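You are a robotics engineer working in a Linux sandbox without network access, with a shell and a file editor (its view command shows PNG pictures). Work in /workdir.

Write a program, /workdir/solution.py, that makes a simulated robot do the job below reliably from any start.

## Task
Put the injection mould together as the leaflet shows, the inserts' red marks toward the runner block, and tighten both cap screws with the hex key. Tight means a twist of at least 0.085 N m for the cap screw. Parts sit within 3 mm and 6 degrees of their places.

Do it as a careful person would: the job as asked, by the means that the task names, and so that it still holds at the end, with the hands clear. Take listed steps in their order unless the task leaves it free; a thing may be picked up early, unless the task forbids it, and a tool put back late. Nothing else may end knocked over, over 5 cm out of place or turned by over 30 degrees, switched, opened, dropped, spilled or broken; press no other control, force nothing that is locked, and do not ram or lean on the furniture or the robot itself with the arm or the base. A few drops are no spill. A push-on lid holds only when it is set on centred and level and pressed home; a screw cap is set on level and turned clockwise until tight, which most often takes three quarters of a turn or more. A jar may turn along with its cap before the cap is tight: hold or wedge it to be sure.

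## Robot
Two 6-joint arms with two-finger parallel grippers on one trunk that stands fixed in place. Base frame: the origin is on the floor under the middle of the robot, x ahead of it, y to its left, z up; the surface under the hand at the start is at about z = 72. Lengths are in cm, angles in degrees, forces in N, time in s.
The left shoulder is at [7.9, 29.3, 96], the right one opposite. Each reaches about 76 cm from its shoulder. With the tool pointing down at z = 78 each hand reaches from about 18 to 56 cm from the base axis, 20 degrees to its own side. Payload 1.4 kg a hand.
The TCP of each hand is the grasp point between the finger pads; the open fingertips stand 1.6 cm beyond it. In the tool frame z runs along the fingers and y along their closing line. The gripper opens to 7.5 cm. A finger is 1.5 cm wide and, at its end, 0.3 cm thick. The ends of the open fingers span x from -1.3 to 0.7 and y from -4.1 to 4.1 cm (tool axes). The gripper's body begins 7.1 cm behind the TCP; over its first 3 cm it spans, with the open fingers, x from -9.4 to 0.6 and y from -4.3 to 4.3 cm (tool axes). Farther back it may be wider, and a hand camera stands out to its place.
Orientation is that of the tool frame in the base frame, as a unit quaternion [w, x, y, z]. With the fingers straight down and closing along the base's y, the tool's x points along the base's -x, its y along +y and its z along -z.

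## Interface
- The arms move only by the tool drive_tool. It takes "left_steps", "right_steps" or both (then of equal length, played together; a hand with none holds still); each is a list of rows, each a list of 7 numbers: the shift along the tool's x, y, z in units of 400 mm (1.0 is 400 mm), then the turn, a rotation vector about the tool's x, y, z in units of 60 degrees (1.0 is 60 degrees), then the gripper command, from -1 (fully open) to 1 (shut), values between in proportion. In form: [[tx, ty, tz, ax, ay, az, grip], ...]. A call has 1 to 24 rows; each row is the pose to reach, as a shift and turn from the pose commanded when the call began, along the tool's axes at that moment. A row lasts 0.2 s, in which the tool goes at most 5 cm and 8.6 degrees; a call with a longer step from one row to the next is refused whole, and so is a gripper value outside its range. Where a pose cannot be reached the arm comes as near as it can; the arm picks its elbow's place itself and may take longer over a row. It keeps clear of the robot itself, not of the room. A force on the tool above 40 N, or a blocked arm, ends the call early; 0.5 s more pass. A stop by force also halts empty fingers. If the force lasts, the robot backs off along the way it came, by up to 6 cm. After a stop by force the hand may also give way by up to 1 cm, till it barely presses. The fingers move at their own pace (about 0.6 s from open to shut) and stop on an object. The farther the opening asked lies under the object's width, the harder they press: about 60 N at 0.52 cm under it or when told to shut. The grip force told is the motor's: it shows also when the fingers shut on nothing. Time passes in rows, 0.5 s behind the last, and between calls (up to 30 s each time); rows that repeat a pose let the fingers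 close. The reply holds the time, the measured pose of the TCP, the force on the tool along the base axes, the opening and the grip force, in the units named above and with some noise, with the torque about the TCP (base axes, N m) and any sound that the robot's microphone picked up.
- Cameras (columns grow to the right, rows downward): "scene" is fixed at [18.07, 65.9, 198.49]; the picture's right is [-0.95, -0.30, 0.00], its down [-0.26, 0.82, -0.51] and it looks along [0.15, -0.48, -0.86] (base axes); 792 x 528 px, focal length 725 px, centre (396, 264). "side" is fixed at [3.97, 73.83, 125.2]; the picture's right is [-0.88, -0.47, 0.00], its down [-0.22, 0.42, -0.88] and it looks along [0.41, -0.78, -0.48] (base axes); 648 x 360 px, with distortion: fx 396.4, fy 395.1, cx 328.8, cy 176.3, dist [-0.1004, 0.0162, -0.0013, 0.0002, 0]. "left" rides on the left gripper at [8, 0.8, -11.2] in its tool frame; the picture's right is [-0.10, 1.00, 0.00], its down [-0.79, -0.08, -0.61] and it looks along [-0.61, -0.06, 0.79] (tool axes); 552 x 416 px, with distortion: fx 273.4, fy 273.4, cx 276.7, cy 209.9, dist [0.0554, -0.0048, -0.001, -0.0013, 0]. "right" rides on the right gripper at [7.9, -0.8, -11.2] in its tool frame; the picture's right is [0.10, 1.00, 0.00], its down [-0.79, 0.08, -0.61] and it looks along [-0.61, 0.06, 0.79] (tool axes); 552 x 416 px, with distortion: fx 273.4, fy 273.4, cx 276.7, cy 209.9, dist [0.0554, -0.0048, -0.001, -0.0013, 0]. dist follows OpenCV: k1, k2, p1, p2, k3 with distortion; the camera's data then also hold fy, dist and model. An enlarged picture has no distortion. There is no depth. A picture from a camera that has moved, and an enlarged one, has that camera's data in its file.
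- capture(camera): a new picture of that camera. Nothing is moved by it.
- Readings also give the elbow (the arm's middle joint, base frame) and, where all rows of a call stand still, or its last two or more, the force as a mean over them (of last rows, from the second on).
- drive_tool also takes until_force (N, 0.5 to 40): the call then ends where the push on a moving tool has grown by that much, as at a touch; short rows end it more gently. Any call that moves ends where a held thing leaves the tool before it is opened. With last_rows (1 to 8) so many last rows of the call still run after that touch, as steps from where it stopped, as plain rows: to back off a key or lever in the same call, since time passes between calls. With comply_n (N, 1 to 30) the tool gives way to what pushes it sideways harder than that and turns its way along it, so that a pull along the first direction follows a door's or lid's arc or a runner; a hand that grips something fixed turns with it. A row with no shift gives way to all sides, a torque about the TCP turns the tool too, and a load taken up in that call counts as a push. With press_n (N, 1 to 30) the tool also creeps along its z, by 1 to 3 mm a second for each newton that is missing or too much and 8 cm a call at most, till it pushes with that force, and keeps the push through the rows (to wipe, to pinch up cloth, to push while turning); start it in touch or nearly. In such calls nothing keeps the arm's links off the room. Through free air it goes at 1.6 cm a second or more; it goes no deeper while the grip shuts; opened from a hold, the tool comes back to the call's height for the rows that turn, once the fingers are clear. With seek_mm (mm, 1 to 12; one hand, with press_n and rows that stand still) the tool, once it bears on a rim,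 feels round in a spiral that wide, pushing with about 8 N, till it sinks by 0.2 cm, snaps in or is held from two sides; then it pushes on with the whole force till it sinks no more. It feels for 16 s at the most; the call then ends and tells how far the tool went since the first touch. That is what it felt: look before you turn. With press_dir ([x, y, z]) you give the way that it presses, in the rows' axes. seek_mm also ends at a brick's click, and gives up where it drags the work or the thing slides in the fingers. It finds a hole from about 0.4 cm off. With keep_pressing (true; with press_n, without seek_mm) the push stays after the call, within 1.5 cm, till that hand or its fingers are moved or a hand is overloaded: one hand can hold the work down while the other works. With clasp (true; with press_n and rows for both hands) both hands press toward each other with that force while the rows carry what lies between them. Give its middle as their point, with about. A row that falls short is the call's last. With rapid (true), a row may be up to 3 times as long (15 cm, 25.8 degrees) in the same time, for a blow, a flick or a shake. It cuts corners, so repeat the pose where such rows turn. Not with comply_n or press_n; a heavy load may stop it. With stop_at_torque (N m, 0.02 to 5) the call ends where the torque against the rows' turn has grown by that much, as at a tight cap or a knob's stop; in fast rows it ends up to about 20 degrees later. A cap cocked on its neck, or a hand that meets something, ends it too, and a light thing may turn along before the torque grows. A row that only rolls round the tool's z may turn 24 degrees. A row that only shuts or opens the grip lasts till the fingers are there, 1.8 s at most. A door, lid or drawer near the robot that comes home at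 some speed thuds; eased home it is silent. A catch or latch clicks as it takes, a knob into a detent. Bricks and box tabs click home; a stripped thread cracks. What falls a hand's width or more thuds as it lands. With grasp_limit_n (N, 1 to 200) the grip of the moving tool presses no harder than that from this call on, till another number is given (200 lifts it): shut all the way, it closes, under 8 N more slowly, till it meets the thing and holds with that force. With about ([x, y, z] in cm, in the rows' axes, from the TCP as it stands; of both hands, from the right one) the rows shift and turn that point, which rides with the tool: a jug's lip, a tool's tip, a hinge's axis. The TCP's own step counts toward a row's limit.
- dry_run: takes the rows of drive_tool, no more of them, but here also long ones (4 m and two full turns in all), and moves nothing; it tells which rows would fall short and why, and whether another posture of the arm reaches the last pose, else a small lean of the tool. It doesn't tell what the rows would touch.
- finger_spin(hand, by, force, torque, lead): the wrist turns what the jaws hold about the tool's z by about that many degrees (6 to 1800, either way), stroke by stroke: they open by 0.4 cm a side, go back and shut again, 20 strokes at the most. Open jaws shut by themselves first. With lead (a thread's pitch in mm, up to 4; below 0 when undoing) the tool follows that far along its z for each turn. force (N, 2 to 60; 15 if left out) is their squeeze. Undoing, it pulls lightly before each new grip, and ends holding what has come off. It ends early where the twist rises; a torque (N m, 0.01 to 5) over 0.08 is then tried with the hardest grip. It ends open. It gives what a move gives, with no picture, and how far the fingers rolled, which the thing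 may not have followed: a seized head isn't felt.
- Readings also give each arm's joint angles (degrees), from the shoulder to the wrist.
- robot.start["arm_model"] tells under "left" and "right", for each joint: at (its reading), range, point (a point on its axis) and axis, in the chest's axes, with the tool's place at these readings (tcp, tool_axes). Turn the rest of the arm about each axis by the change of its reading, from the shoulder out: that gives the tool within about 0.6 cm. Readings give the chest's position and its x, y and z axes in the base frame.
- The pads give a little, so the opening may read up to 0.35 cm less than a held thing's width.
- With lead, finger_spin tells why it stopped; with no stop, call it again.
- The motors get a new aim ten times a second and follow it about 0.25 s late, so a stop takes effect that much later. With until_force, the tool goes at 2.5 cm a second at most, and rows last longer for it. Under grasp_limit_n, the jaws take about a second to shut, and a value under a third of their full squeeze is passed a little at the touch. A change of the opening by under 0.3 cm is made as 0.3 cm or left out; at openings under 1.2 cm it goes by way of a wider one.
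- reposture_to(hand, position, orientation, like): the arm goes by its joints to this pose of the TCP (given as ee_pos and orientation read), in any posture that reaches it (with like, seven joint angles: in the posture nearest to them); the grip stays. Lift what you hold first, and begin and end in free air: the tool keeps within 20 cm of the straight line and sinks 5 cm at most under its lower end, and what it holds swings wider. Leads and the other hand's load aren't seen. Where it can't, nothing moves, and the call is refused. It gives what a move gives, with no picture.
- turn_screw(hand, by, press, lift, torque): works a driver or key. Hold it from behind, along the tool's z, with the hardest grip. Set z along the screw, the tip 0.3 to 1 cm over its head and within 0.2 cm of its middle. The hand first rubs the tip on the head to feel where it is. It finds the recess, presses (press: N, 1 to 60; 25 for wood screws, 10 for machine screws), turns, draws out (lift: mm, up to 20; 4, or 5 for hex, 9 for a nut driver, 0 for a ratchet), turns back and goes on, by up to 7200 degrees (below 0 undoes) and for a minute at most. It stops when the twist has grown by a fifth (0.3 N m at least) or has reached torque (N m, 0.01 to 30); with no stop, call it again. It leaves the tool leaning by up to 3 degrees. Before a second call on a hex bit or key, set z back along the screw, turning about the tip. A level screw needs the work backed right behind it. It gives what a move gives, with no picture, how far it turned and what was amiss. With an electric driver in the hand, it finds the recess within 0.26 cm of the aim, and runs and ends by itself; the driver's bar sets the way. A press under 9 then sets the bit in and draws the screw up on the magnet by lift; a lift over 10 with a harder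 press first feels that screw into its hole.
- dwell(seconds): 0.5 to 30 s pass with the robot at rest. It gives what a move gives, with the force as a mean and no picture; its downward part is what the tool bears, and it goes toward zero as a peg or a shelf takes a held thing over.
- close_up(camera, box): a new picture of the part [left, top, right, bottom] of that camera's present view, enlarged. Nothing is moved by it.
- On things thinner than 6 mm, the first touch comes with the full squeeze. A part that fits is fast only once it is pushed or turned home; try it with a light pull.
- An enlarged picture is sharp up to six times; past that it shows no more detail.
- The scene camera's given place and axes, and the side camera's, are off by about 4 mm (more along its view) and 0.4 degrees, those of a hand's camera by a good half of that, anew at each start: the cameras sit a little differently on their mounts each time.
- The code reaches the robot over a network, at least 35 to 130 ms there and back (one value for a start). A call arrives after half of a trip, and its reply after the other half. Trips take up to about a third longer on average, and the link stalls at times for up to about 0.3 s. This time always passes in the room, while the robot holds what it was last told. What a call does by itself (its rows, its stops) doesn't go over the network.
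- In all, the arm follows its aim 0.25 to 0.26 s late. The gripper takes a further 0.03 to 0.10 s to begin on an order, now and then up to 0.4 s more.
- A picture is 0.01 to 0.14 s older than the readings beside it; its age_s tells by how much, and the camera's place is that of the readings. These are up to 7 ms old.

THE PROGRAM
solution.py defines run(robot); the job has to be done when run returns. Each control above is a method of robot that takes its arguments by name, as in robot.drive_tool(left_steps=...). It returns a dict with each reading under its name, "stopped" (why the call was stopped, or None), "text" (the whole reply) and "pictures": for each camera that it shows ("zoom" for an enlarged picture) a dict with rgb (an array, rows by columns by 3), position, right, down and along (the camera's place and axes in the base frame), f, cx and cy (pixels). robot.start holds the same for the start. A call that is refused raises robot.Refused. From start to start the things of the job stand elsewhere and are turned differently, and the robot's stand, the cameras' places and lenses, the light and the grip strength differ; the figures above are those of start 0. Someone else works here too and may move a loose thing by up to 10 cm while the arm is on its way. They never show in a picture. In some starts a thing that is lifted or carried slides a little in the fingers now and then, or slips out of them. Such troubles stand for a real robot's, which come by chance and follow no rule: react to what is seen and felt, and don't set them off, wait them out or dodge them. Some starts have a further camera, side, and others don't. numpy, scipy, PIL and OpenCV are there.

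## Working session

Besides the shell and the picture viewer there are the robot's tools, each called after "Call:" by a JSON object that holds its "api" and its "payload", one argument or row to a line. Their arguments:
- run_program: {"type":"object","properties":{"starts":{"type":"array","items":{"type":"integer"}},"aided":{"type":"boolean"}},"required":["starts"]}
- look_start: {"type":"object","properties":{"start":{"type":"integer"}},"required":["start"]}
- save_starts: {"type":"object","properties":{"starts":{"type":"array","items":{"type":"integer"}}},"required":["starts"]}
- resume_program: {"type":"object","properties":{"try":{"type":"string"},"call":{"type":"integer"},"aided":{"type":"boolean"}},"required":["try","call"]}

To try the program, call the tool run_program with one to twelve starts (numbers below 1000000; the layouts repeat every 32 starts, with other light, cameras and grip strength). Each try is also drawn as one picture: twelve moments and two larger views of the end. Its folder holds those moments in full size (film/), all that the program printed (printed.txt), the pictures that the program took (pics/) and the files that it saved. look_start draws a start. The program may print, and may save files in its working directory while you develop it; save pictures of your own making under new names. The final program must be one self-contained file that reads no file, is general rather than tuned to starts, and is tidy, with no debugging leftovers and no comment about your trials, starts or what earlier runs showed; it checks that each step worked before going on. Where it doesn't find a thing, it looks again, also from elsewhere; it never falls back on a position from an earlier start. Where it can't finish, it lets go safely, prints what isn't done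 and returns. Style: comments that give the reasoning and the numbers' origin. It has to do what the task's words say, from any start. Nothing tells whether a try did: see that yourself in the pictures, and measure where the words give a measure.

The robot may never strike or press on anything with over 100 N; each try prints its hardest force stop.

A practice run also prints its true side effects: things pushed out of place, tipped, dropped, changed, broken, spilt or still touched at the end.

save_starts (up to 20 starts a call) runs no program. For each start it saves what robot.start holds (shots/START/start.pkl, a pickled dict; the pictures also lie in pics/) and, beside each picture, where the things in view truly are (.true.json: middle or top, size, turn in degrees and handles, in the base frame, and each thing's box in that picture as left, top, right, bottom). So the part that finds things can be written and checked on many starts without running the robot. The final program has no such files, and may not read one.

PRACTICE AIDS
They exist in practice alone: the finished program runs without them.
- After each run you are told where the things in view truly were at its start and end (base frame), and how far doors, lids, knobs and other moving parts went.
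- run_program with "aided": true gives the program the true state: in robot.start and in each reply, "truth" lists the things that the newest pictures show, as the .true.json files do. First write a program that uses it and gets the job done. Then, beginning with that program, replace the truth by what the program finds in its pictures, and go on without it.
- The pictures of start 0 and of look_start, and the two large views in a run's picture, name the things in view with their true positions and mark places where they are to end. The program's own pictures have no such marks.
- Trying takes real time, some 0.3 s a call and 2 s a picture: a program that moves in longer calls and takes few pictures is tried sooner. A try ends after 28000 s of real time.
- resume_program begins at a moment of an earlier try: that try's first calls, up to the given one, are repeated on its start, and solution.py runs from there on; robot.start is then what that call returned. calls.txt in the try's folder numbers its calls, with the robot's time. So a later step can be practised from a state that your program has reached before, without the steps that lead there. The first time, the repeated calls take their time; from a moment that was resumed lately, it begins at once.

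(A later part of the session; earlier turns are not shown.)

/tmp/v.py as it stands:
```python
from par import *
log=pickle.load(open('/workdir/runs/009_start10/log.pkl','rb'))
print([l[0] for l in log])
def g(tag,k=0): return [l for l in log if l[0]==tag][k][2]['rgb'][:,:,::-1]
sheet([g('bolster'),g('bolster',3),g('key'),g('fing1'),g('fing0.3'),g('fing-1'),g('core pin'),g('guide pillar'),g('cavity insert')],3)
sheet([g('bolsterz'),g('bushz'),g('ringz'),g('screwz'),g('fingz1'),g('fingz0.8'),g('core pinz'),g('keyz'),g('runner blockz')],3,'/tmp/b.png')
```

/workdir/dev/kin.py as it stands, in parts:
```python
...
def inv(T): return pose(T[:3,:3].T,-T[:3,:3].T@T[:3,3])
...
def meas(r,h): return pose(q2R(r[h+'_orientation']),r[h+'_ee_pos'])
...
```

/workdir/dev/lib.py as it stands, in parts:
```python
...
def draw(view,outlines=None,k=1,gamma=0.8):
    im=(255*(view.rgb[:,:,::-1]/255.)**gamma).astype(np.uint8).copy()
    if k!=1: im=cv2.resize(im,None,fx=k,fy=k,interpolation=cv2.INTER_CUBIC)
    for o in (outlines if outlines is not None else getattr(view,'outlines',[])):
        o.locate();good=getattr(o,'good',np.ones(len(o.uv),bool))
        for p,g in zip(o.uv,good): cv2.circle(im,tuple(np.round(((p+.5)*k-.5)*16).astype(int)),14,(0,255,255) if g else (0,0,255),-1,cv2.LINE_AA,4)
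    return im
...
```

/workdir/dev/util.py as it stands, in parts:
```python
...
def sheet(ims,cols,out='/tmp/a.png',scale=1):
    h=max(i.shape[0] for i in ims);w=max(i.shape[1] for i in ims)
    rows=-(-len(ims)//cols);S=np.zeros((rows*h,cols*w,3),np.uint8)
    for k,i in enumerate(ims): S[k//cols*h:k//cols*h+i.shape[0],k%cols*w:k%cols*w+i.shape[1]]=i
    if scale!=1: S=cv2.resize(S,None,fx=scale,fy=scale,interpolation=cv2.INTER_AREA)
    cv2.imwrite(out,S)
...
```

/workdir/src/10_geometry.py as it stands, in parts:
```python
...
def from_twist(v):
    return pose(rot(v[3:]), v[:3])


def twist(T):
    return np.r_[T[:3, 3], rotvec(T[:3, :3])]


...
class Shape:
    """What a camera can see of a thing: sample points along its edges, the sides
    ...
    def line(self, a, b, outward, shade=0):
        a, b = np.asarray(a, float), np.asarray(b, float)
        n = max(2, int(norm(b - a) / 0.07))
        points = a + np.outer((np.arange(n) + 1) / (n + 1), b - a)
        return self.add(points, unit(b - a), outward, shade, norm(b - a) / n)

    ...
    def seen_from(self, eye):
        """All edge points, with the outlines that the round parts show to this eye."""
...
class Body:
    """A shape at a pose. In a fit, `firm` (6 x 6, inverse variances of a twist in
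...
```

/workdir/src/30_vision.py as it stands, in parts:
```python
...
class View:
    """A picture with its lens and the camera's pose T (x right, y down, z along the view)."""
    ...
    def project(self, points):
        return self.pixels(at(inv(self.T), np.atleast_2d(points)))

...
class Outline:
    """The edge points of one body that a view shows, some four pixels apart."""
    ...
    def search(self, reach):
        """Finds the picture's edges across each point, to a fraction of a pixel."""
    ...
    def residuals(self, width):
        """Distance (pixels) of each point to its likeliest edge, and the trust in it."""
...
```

View /tmp/a.png

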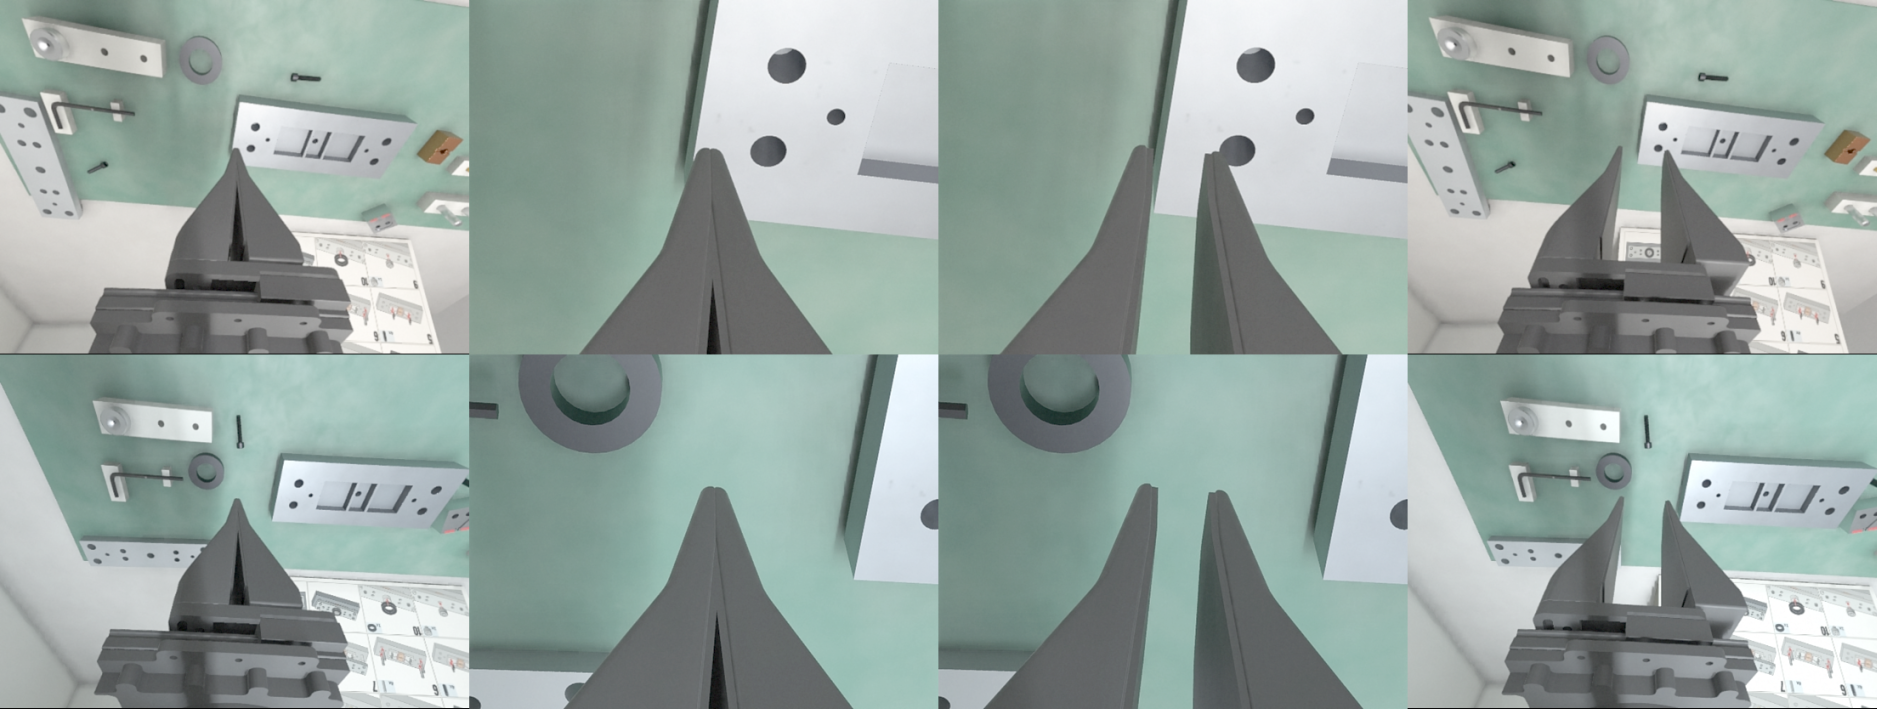

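View /tmp/b.png

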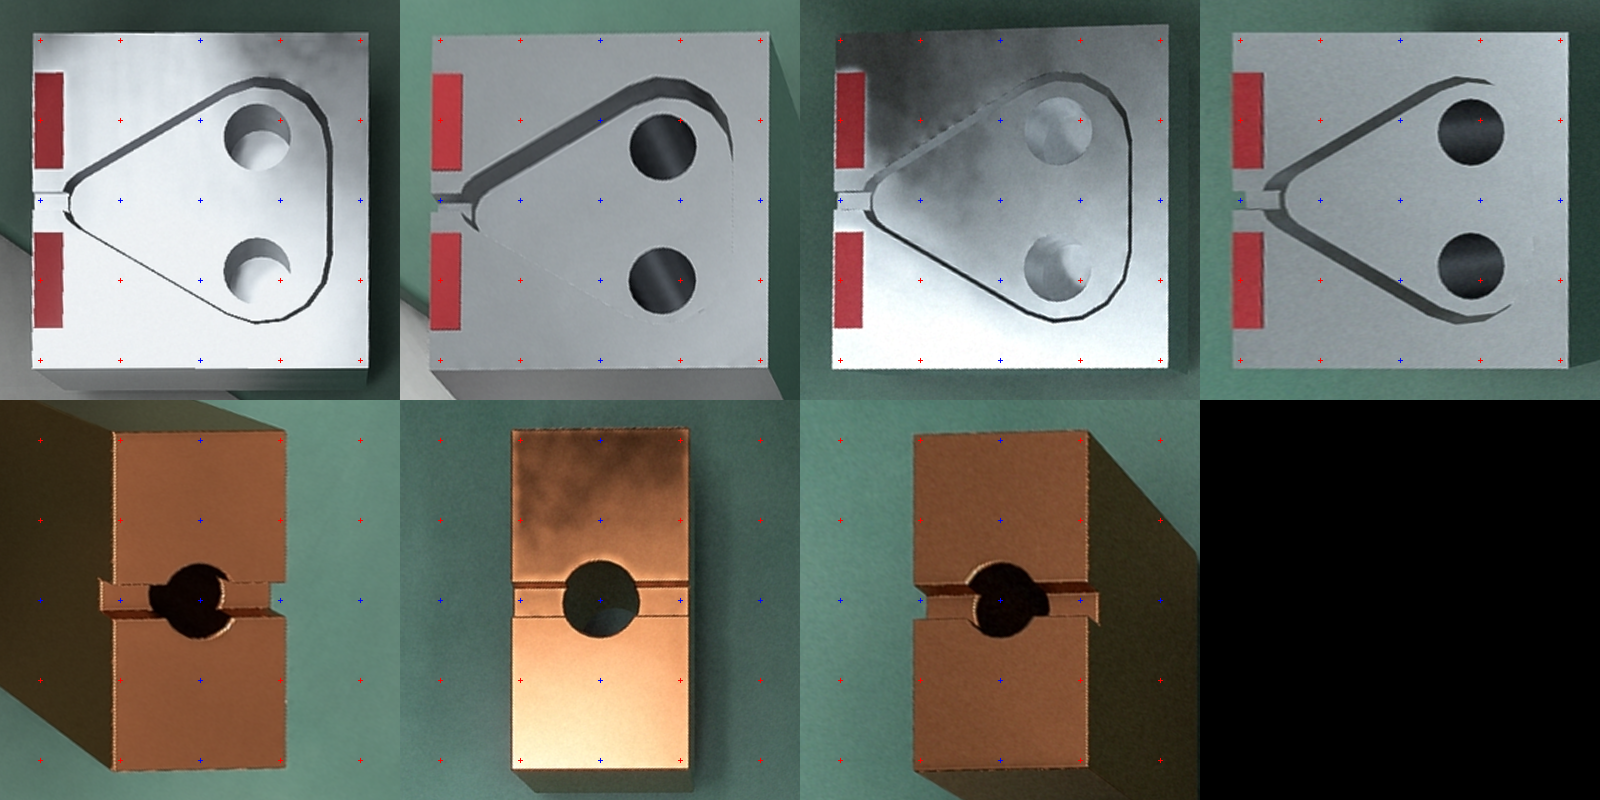

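```bash
cd /workdir/dev && echo $PYTHONPATH; cat > /workdir/p <<'E'
#!/bin/bash
# run a dev script with the dev folder importable
export PYTHONPATH=/workdir/dev:$PYTHONPATH
exec python3 "$@"
E
chmod +x /workdir/p; /workdir/p /tmp/v.py
```

```text
['bolster', 'bolsterz', 'bolster', 'bolsterz', 'bolster', 'bolsterz', 'bolster', 'bolsterz', 'bolster', 'bolsterz', 'key', 'keyz', 'key', 'keyz', 'key', 'keyz', 'key', 'keyz', 'bush', 'bushz', 'bush', 'bushz', 'plate', 'platez', 'bush', 'bushz', 'plate', 'platez', 'ring', 'ringz', 'screw', 'screwz', 'screw', 'screwz', 'hy', 'hyz', 'hy', 'hyz', 'hy2', 'hy2z', 'hx', 'hxz', 'hx', 'hxz', 'fing1', 'fingz1', 'fing0.8', 'fingz0.8', 'fing0.3', 'fingz0.3', 'fing-0.5', 'fingz-0.5', 'fing-1', 'fingz-1', 'cavity insert', 'cavity insertz', 'cavity insert', 'cavity insertz', 'runner block', 'runner blockz', 'core pin', 'core pinz', 'core pin', 'core pinz', 'brass sprue pin', 'brass sprue pinz', 'guide pillar', 'guide pillarz']
```

View /tmp/a.png

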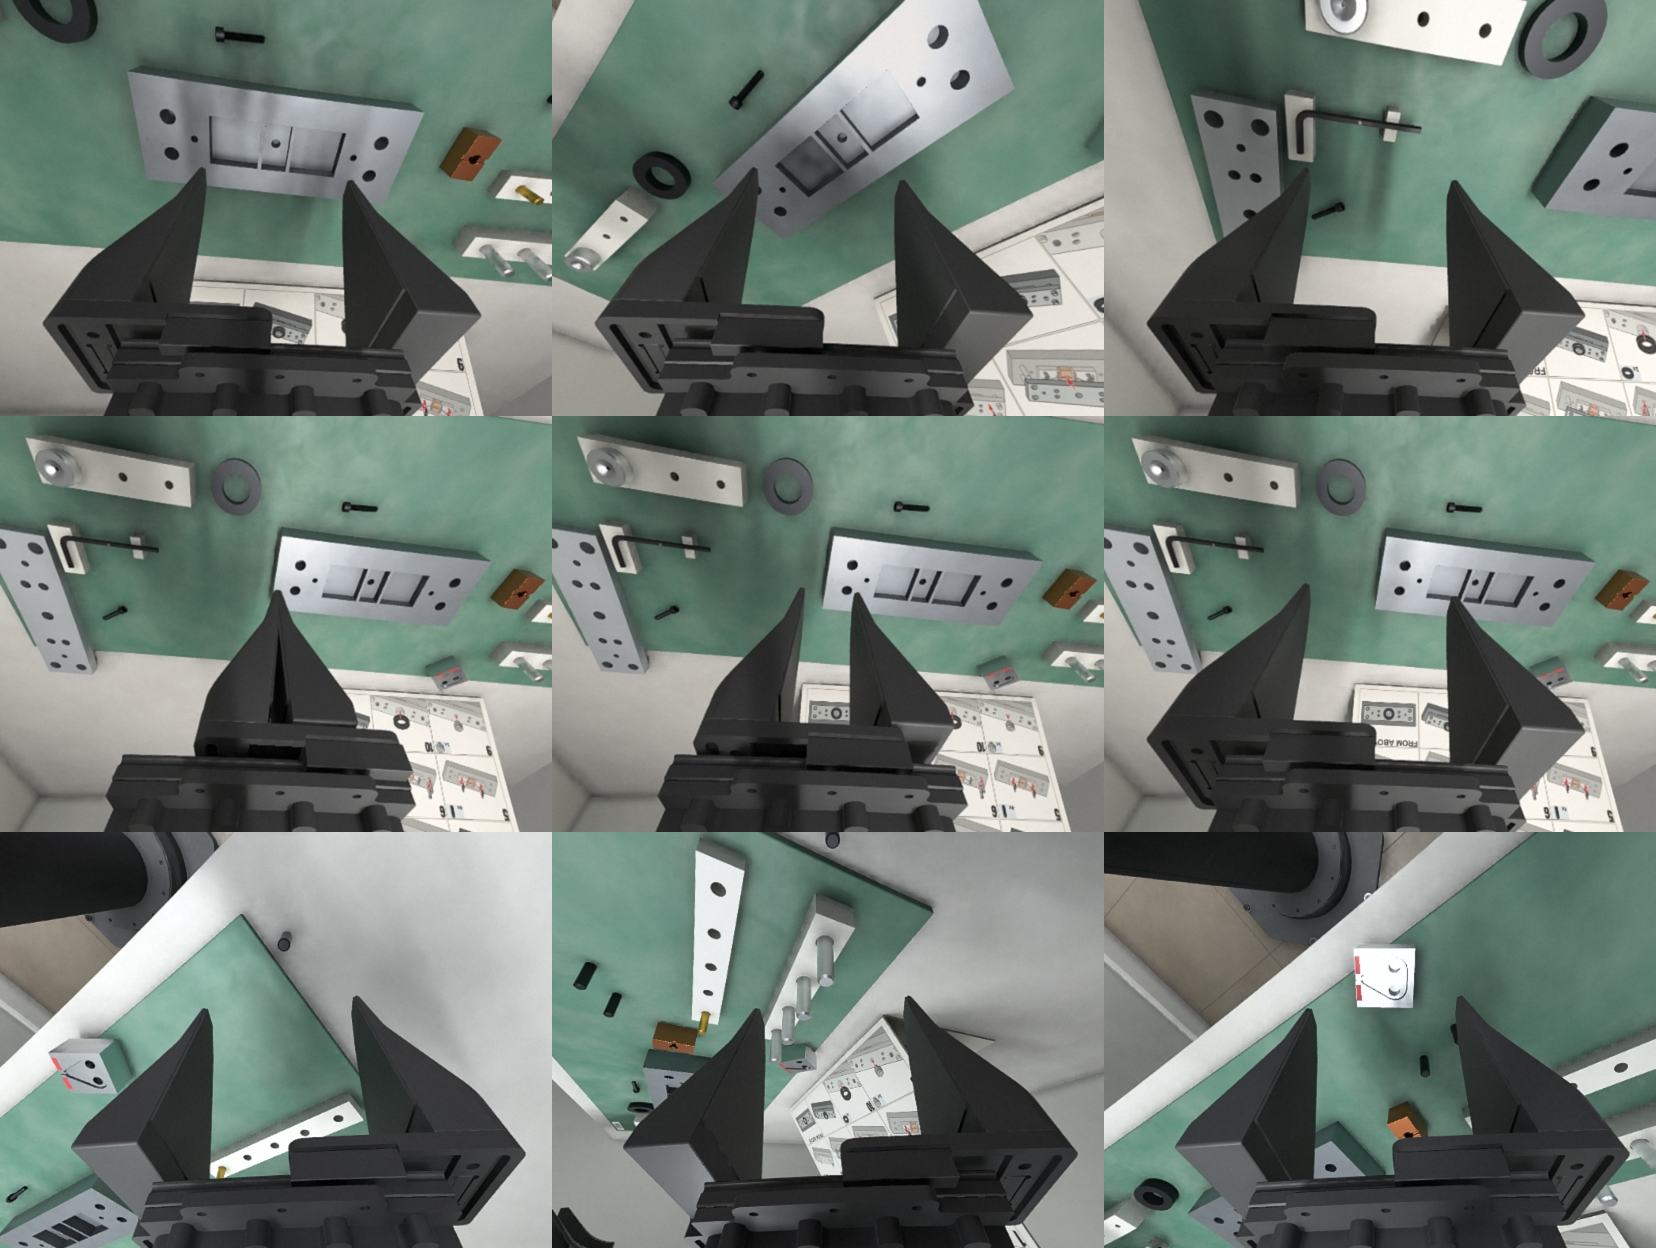

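View /tmp/b.png

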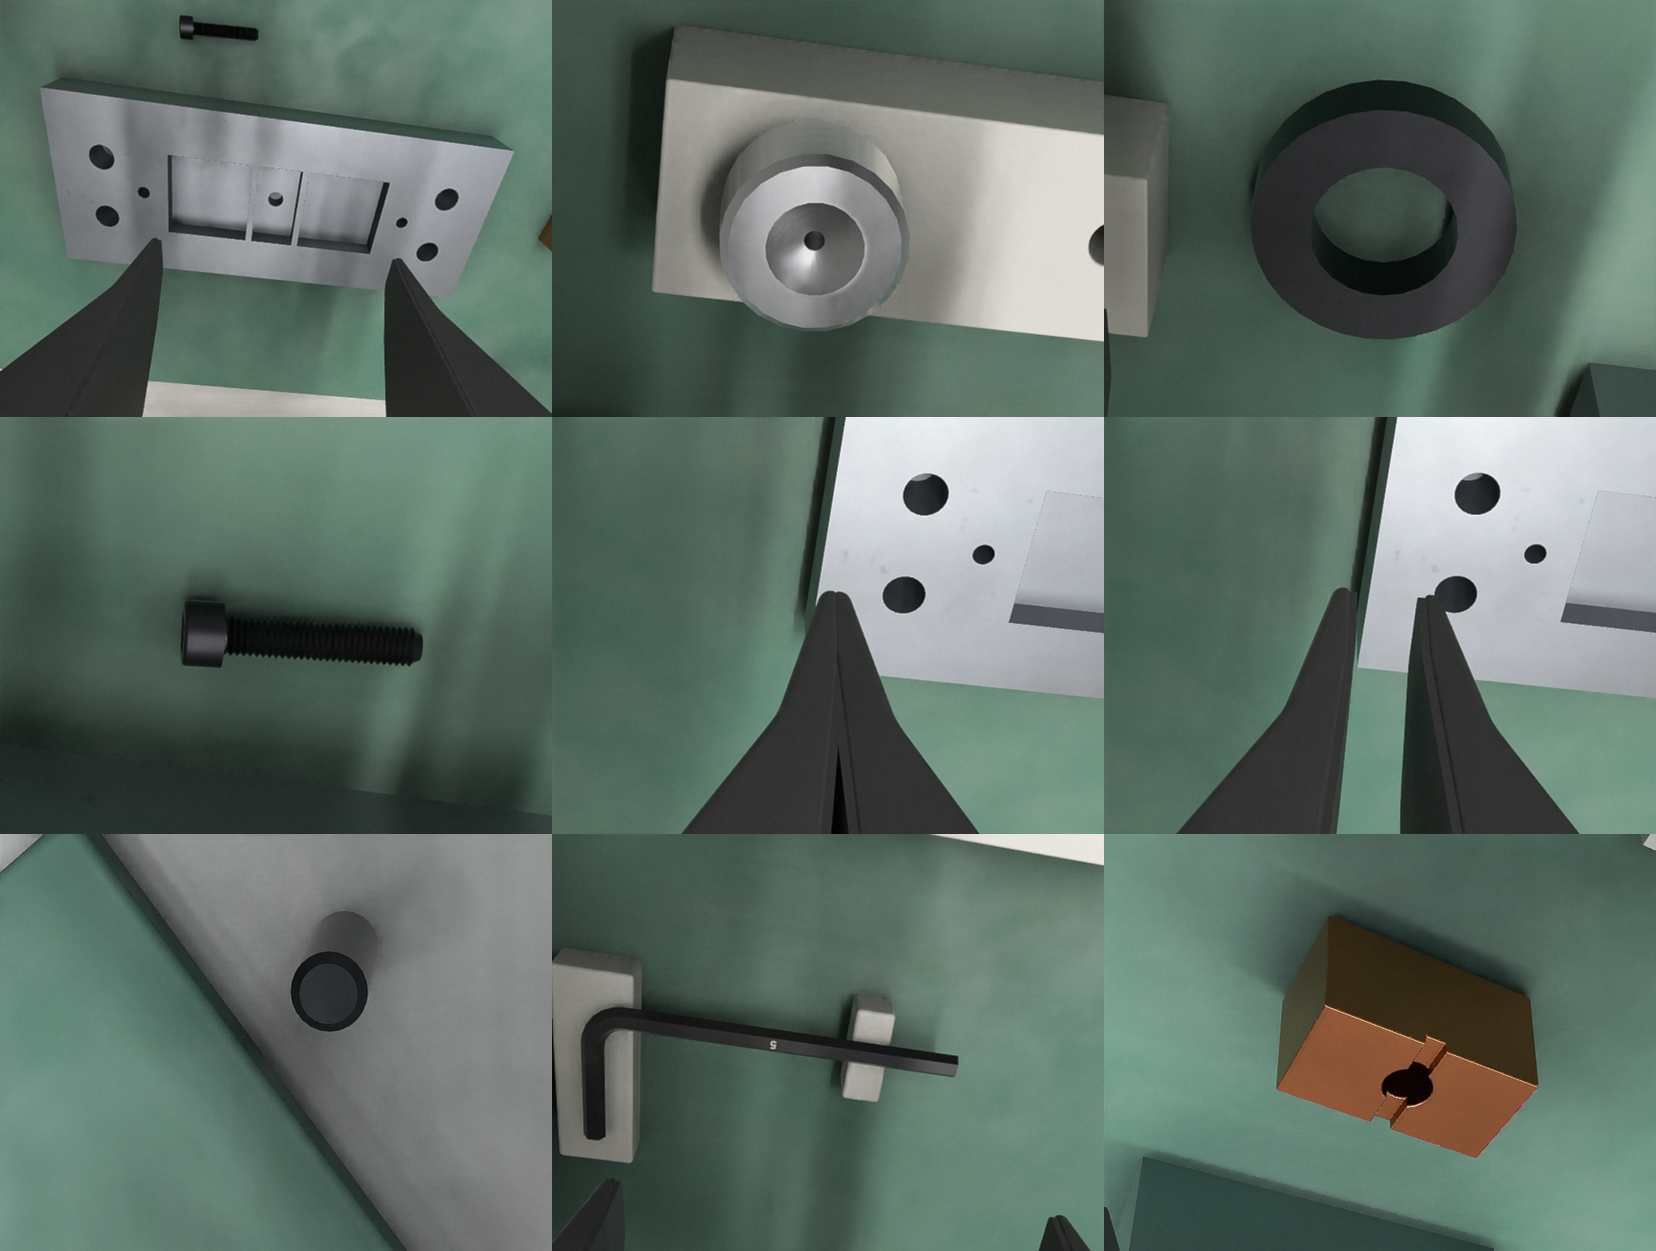

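```bash
cd /workdir/dev && cat > /tmp/v.py <<'E'
from par import *
import kin
ims=[]
def finger(P,w):
    s=Shape()
    for k in(-1,1):
        y=lambda t:k*(w/2+t)
        s.line((P['x'],y(P['t1']),1.4),(P['x'],y(P['tk']),P['zk']),k*Y,1)
        s.line((P['x'],y(P['tk']),P['zk']),(P['x'],y(P['t3']),-3.5),k*Y,1)
        s.line((P['x'],y(0.03),P['zt']),(P['x'],y(.2),P['zt']),Z,1)
        if w>2: s.line((-.55,y(0),1.6),(-1.2,y(0),.74),-k*Y,1).line((-1.2,y(0),.74),(-3.25,y(0),-1.7),-k*Y,1).line((.5,y(0),1.6),(-.5,y(0),1.6),-k*Y,1)
    return s
P=dict(x=.6,t1=.3,tk=.7,zk=-.3,t3=1.8,zt=1.6)
for s in (10,20):
  log=pickle.load(open(f'/workdir/runs/009_start{s}/log.pkl','rb'))
  for l in log:
    if l[0] in('fingz1','fingz0.3','fingz-0.5'):
        v=View(l[2]);T=kin.meas(l[3],'right');w=l[3]['right_opening'];print(l[0],w,twist(inv(T)@v.T),v.f,v.centre)
        o=Outline(v,Body(finger(P,w),T),[]);ims.append(draw(v,[o],gamma=.55))
sheet(ims,3)
E
/workdir/p /tmp/v.py
```

```text
fingz1 0.0 [  7.97  -0.79 -11.18 -30.43 -27.59  81.03] [1097.5 1097.5] [278.  319.1]
fingz0.3 2.6 [  7.98  -0.77 -11.18 -30.46 -27.67  81.1 ] [1097.5 1097.5] [278.  319.1]
fingz-0.5 5.6 [  7.98  -0.78 -11.17 -30.47 -27.68  81.09] [1097.5 1097.5] [278.  319.1]
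fingz1 0.0 [  7.92  -0.73 -11.16 -30.55 -27.64  81.1 ] [1097.5 1097.5] [278.  319.1]
fingz0.3 2.59 [  7.95  -0.76 -11.21 -30.64 -27.63  81.13] [1097.5 1097.5] [278.  319.1]
fingz-0.5 5.59 [  7.93  -0.76 -11.22 -30.56 -27.59  81.1 ] [1097.5 1097.5] [278.  319.1]
```

View /tmp/a.png

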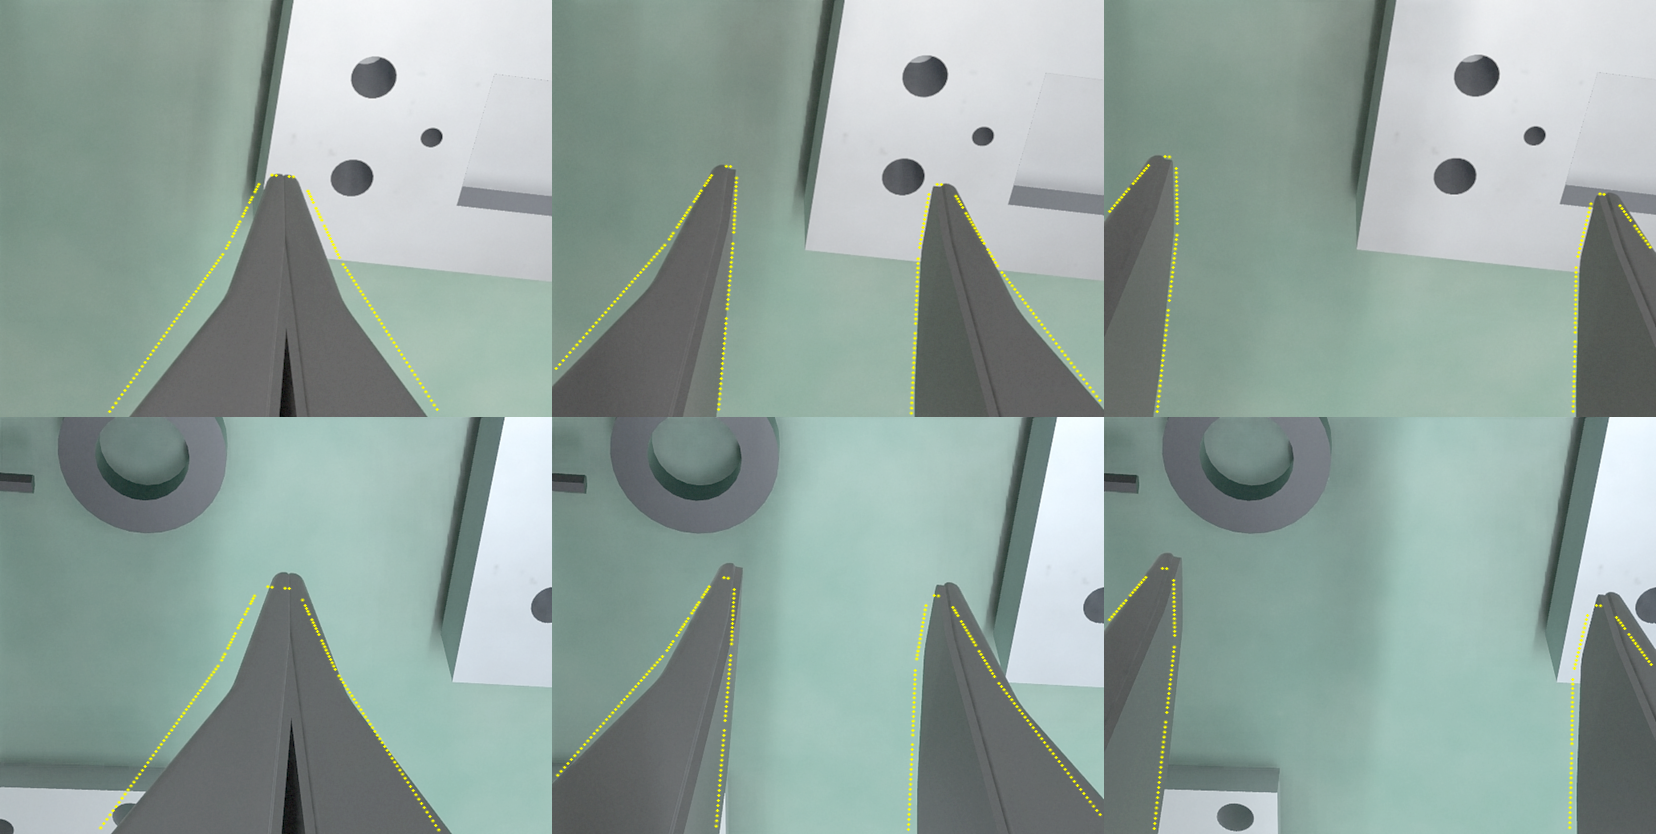

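```bash
cd /workdir/dev && cat >> par.py <<'E'
def parfit2(views,model,P,prior,reaches=(20,12,8,5,4,3,3),quiet=False):
    """model(P,i)->(Shape,T); prior: name->sigma (names not listed stay fixed)"""
    P0=dict(P);P=dict(P);names=list(prior)
    for reach in reaches:
        H=np.diag([1/prior[n]**2 for n in names]);g=H@np.array([P0[n]-P[n] for n in names]);ms=[]
        for i,v in enumerate(views):
            sh,T=model(P,i);b=Body(sh,T);o=Outline(v,b,[]);v.outlines=[o]
            if not len(o.edges): continue
            o.search(reach);gaps,tr=o.residuals(max(1,reach*.4));o.good=(np.abs(gaps)<1.3)&(tr>.25);ms.append(round(o.good.mean(),2))
            eye=at(inv(T),v.T[:3,3]);E0=sh.seen_from(eye);idx=np.array([np.abs(E0[:,:3]-e[:3]).sum(1).argmin() for e in o.edges]);J=[]
            u0=v.project(at(T,E0[idx,:3]))
            for n in names:
                for e in(1e-4,-1e-4):
                    Q=dict(P);Q[n]+=e;s1,T1=model(Q,i);E1=s1.seen_from(at(inv(T1),v.T[:3,3]))
                    if len(E1)==len(E0): break
                J.append(((v.project(at(T1,E1[idx,:3]))-u0)*o.direction).sum(1)/e)
            J=np.array(J).T;H+=(J.T*tr)@J;g+=(J.T*tr)@gaps
        d=np.linalg.solve(H,g);sd=np.sqrt(np.diag(np.linalg.inv(H)))
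        for n,x in zip(names,d): P[n]+=x
    if not quiet: print(' '.join('%s=%.3f(%.3f)'%(n,P[n],s) for n,s in zip(names,sd)));print('match',[float(m) for m in ms])
    return P
E
cat > m5.py <<'E'
from par import *
import kin
def finger(P,w):
    s=Shape()
    for k in(-1,1):
        y=lambda t:k*(w/2+t)
        s.line((P['x'],y(P['t1']),1.4),(P['xk'],y(P['tk']),P['zk']),k*Y,1)
        s.line((P['xk'],y(P['tk']),P['zk']),(P['x3'],y(P['t3']),-3.5),k*Y,1)
        s.line((P['xt'],y(0.03),P['zt']),(P['xt'],y(.2),P['zt']),Z,1)
        p=P['p']
        s.line((P['ax'],y(p),P['az']),(P['bx'],y(p),P['bz']),-k*Y,1).line((P['bx'],y(p),P['bz']),(P['cx'],y(p),-1.7),-k*Y,1).line((.4,y(p),P['az']),(P['ax']+.1,y(p),P['az']),-k*Y,1)
    return s
P=dict(x=.6,xk=.6,x3=.6,xt=.6,t1=.3,tk=.75,zk=-.9,t3=1.8,zt=1.6,p=0,ax=-.55,az=1.6,bx=-1.2,bz=.74,cx=-3.25)
prior=dict(x=.2,xk=.2,x3=.2,xt=.2,t1=.2,tk=.3,zk=.5,t3=.3,zt=.03,p=.1,ax=.1,az=.03,bx=.1,bz=.1,cx=.1)
V=[];info=[]
M={'left':from_twist(np.array([7.93,0.77,-11.30,-28.43,-31.36,91.81])),'right':from_twist(np.array([7.95,-0.80,-11.19,-30.55,-27.64,81.12]))}
for s in (10,20):
  log=pickle.load(open(f'/workdir/runs/009_start{s}/log.pkl','rb'))
  for k,sg in zip('abcdef',(.2,.2,.3,.2,.2,.2)): P[f'{k}{s}']=0;prior[f'{k}{s}']=sg
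  for l in log:
    if l[0] in('fingz0.3','fingz-0.5','fing0.3','fing-0.5','fing-1','fingz0.8'):
        V.append(View(l[2],M['right']));info.append((s,l[3]['right_opening']));print(l[0],l[3]['right_opening'])
def model(P,i):
    s,w=info[i];return finger(P,w),M['right']@inv(M['right']@from_twist(np.array([P[f'{k}{s}'] for k in 'abcdef'])))
P=parfit2(V,model,P,prior)
sheet([draw(V[i],gamma=.55) for i in (0,2,4,6,8,10)],3)
E
/workdir/p m5.py
```

```text
fingz0.8 0.8
fing0.3 2.6
fingz0.3 2.6
fing-0.5 5.6
fingz-0.5 5.6
fing-1 7.5
fingz0.8 0.81
fing0.3 2.59
fingz0.3 2.59
fing-0.5 5.59
fingz-0.5 5.59
fing-1 7.51
x=0.567(0.052) xk=0.596(0.052) x3=0.611(0.053) xt=0.576(0.057) t1=0.328(0.007) tk=0.768(0.004) zk=-1.131(0.035) t3=1.745(0.019) zt=1.600(0.030) p=0.003(0.001) ax=-0.504(0.051) az=1.618(0.028) bx=-1.392(0.063) bz=0.696(0.065) cx=-3.044(0.061) a10=-0.039(0.011) b10=-0.074(0.054) c10=0.230(0.038) d10=-0.036(0.143) e10=0.149(0.041) f10=0.205(0.038) a20=-0.087(0.012) b20=0.219(0.054) c20=-0.002(0.038) d20=0.032(0.143) e20=0.097(0.042) f20=-0.039(0.039)
match [0.84, 0.96, 0.96, 1.0, 0.98, 0.99, 0.83, 0.97, 0.94, 0.97, 0.92, 0.99]
```

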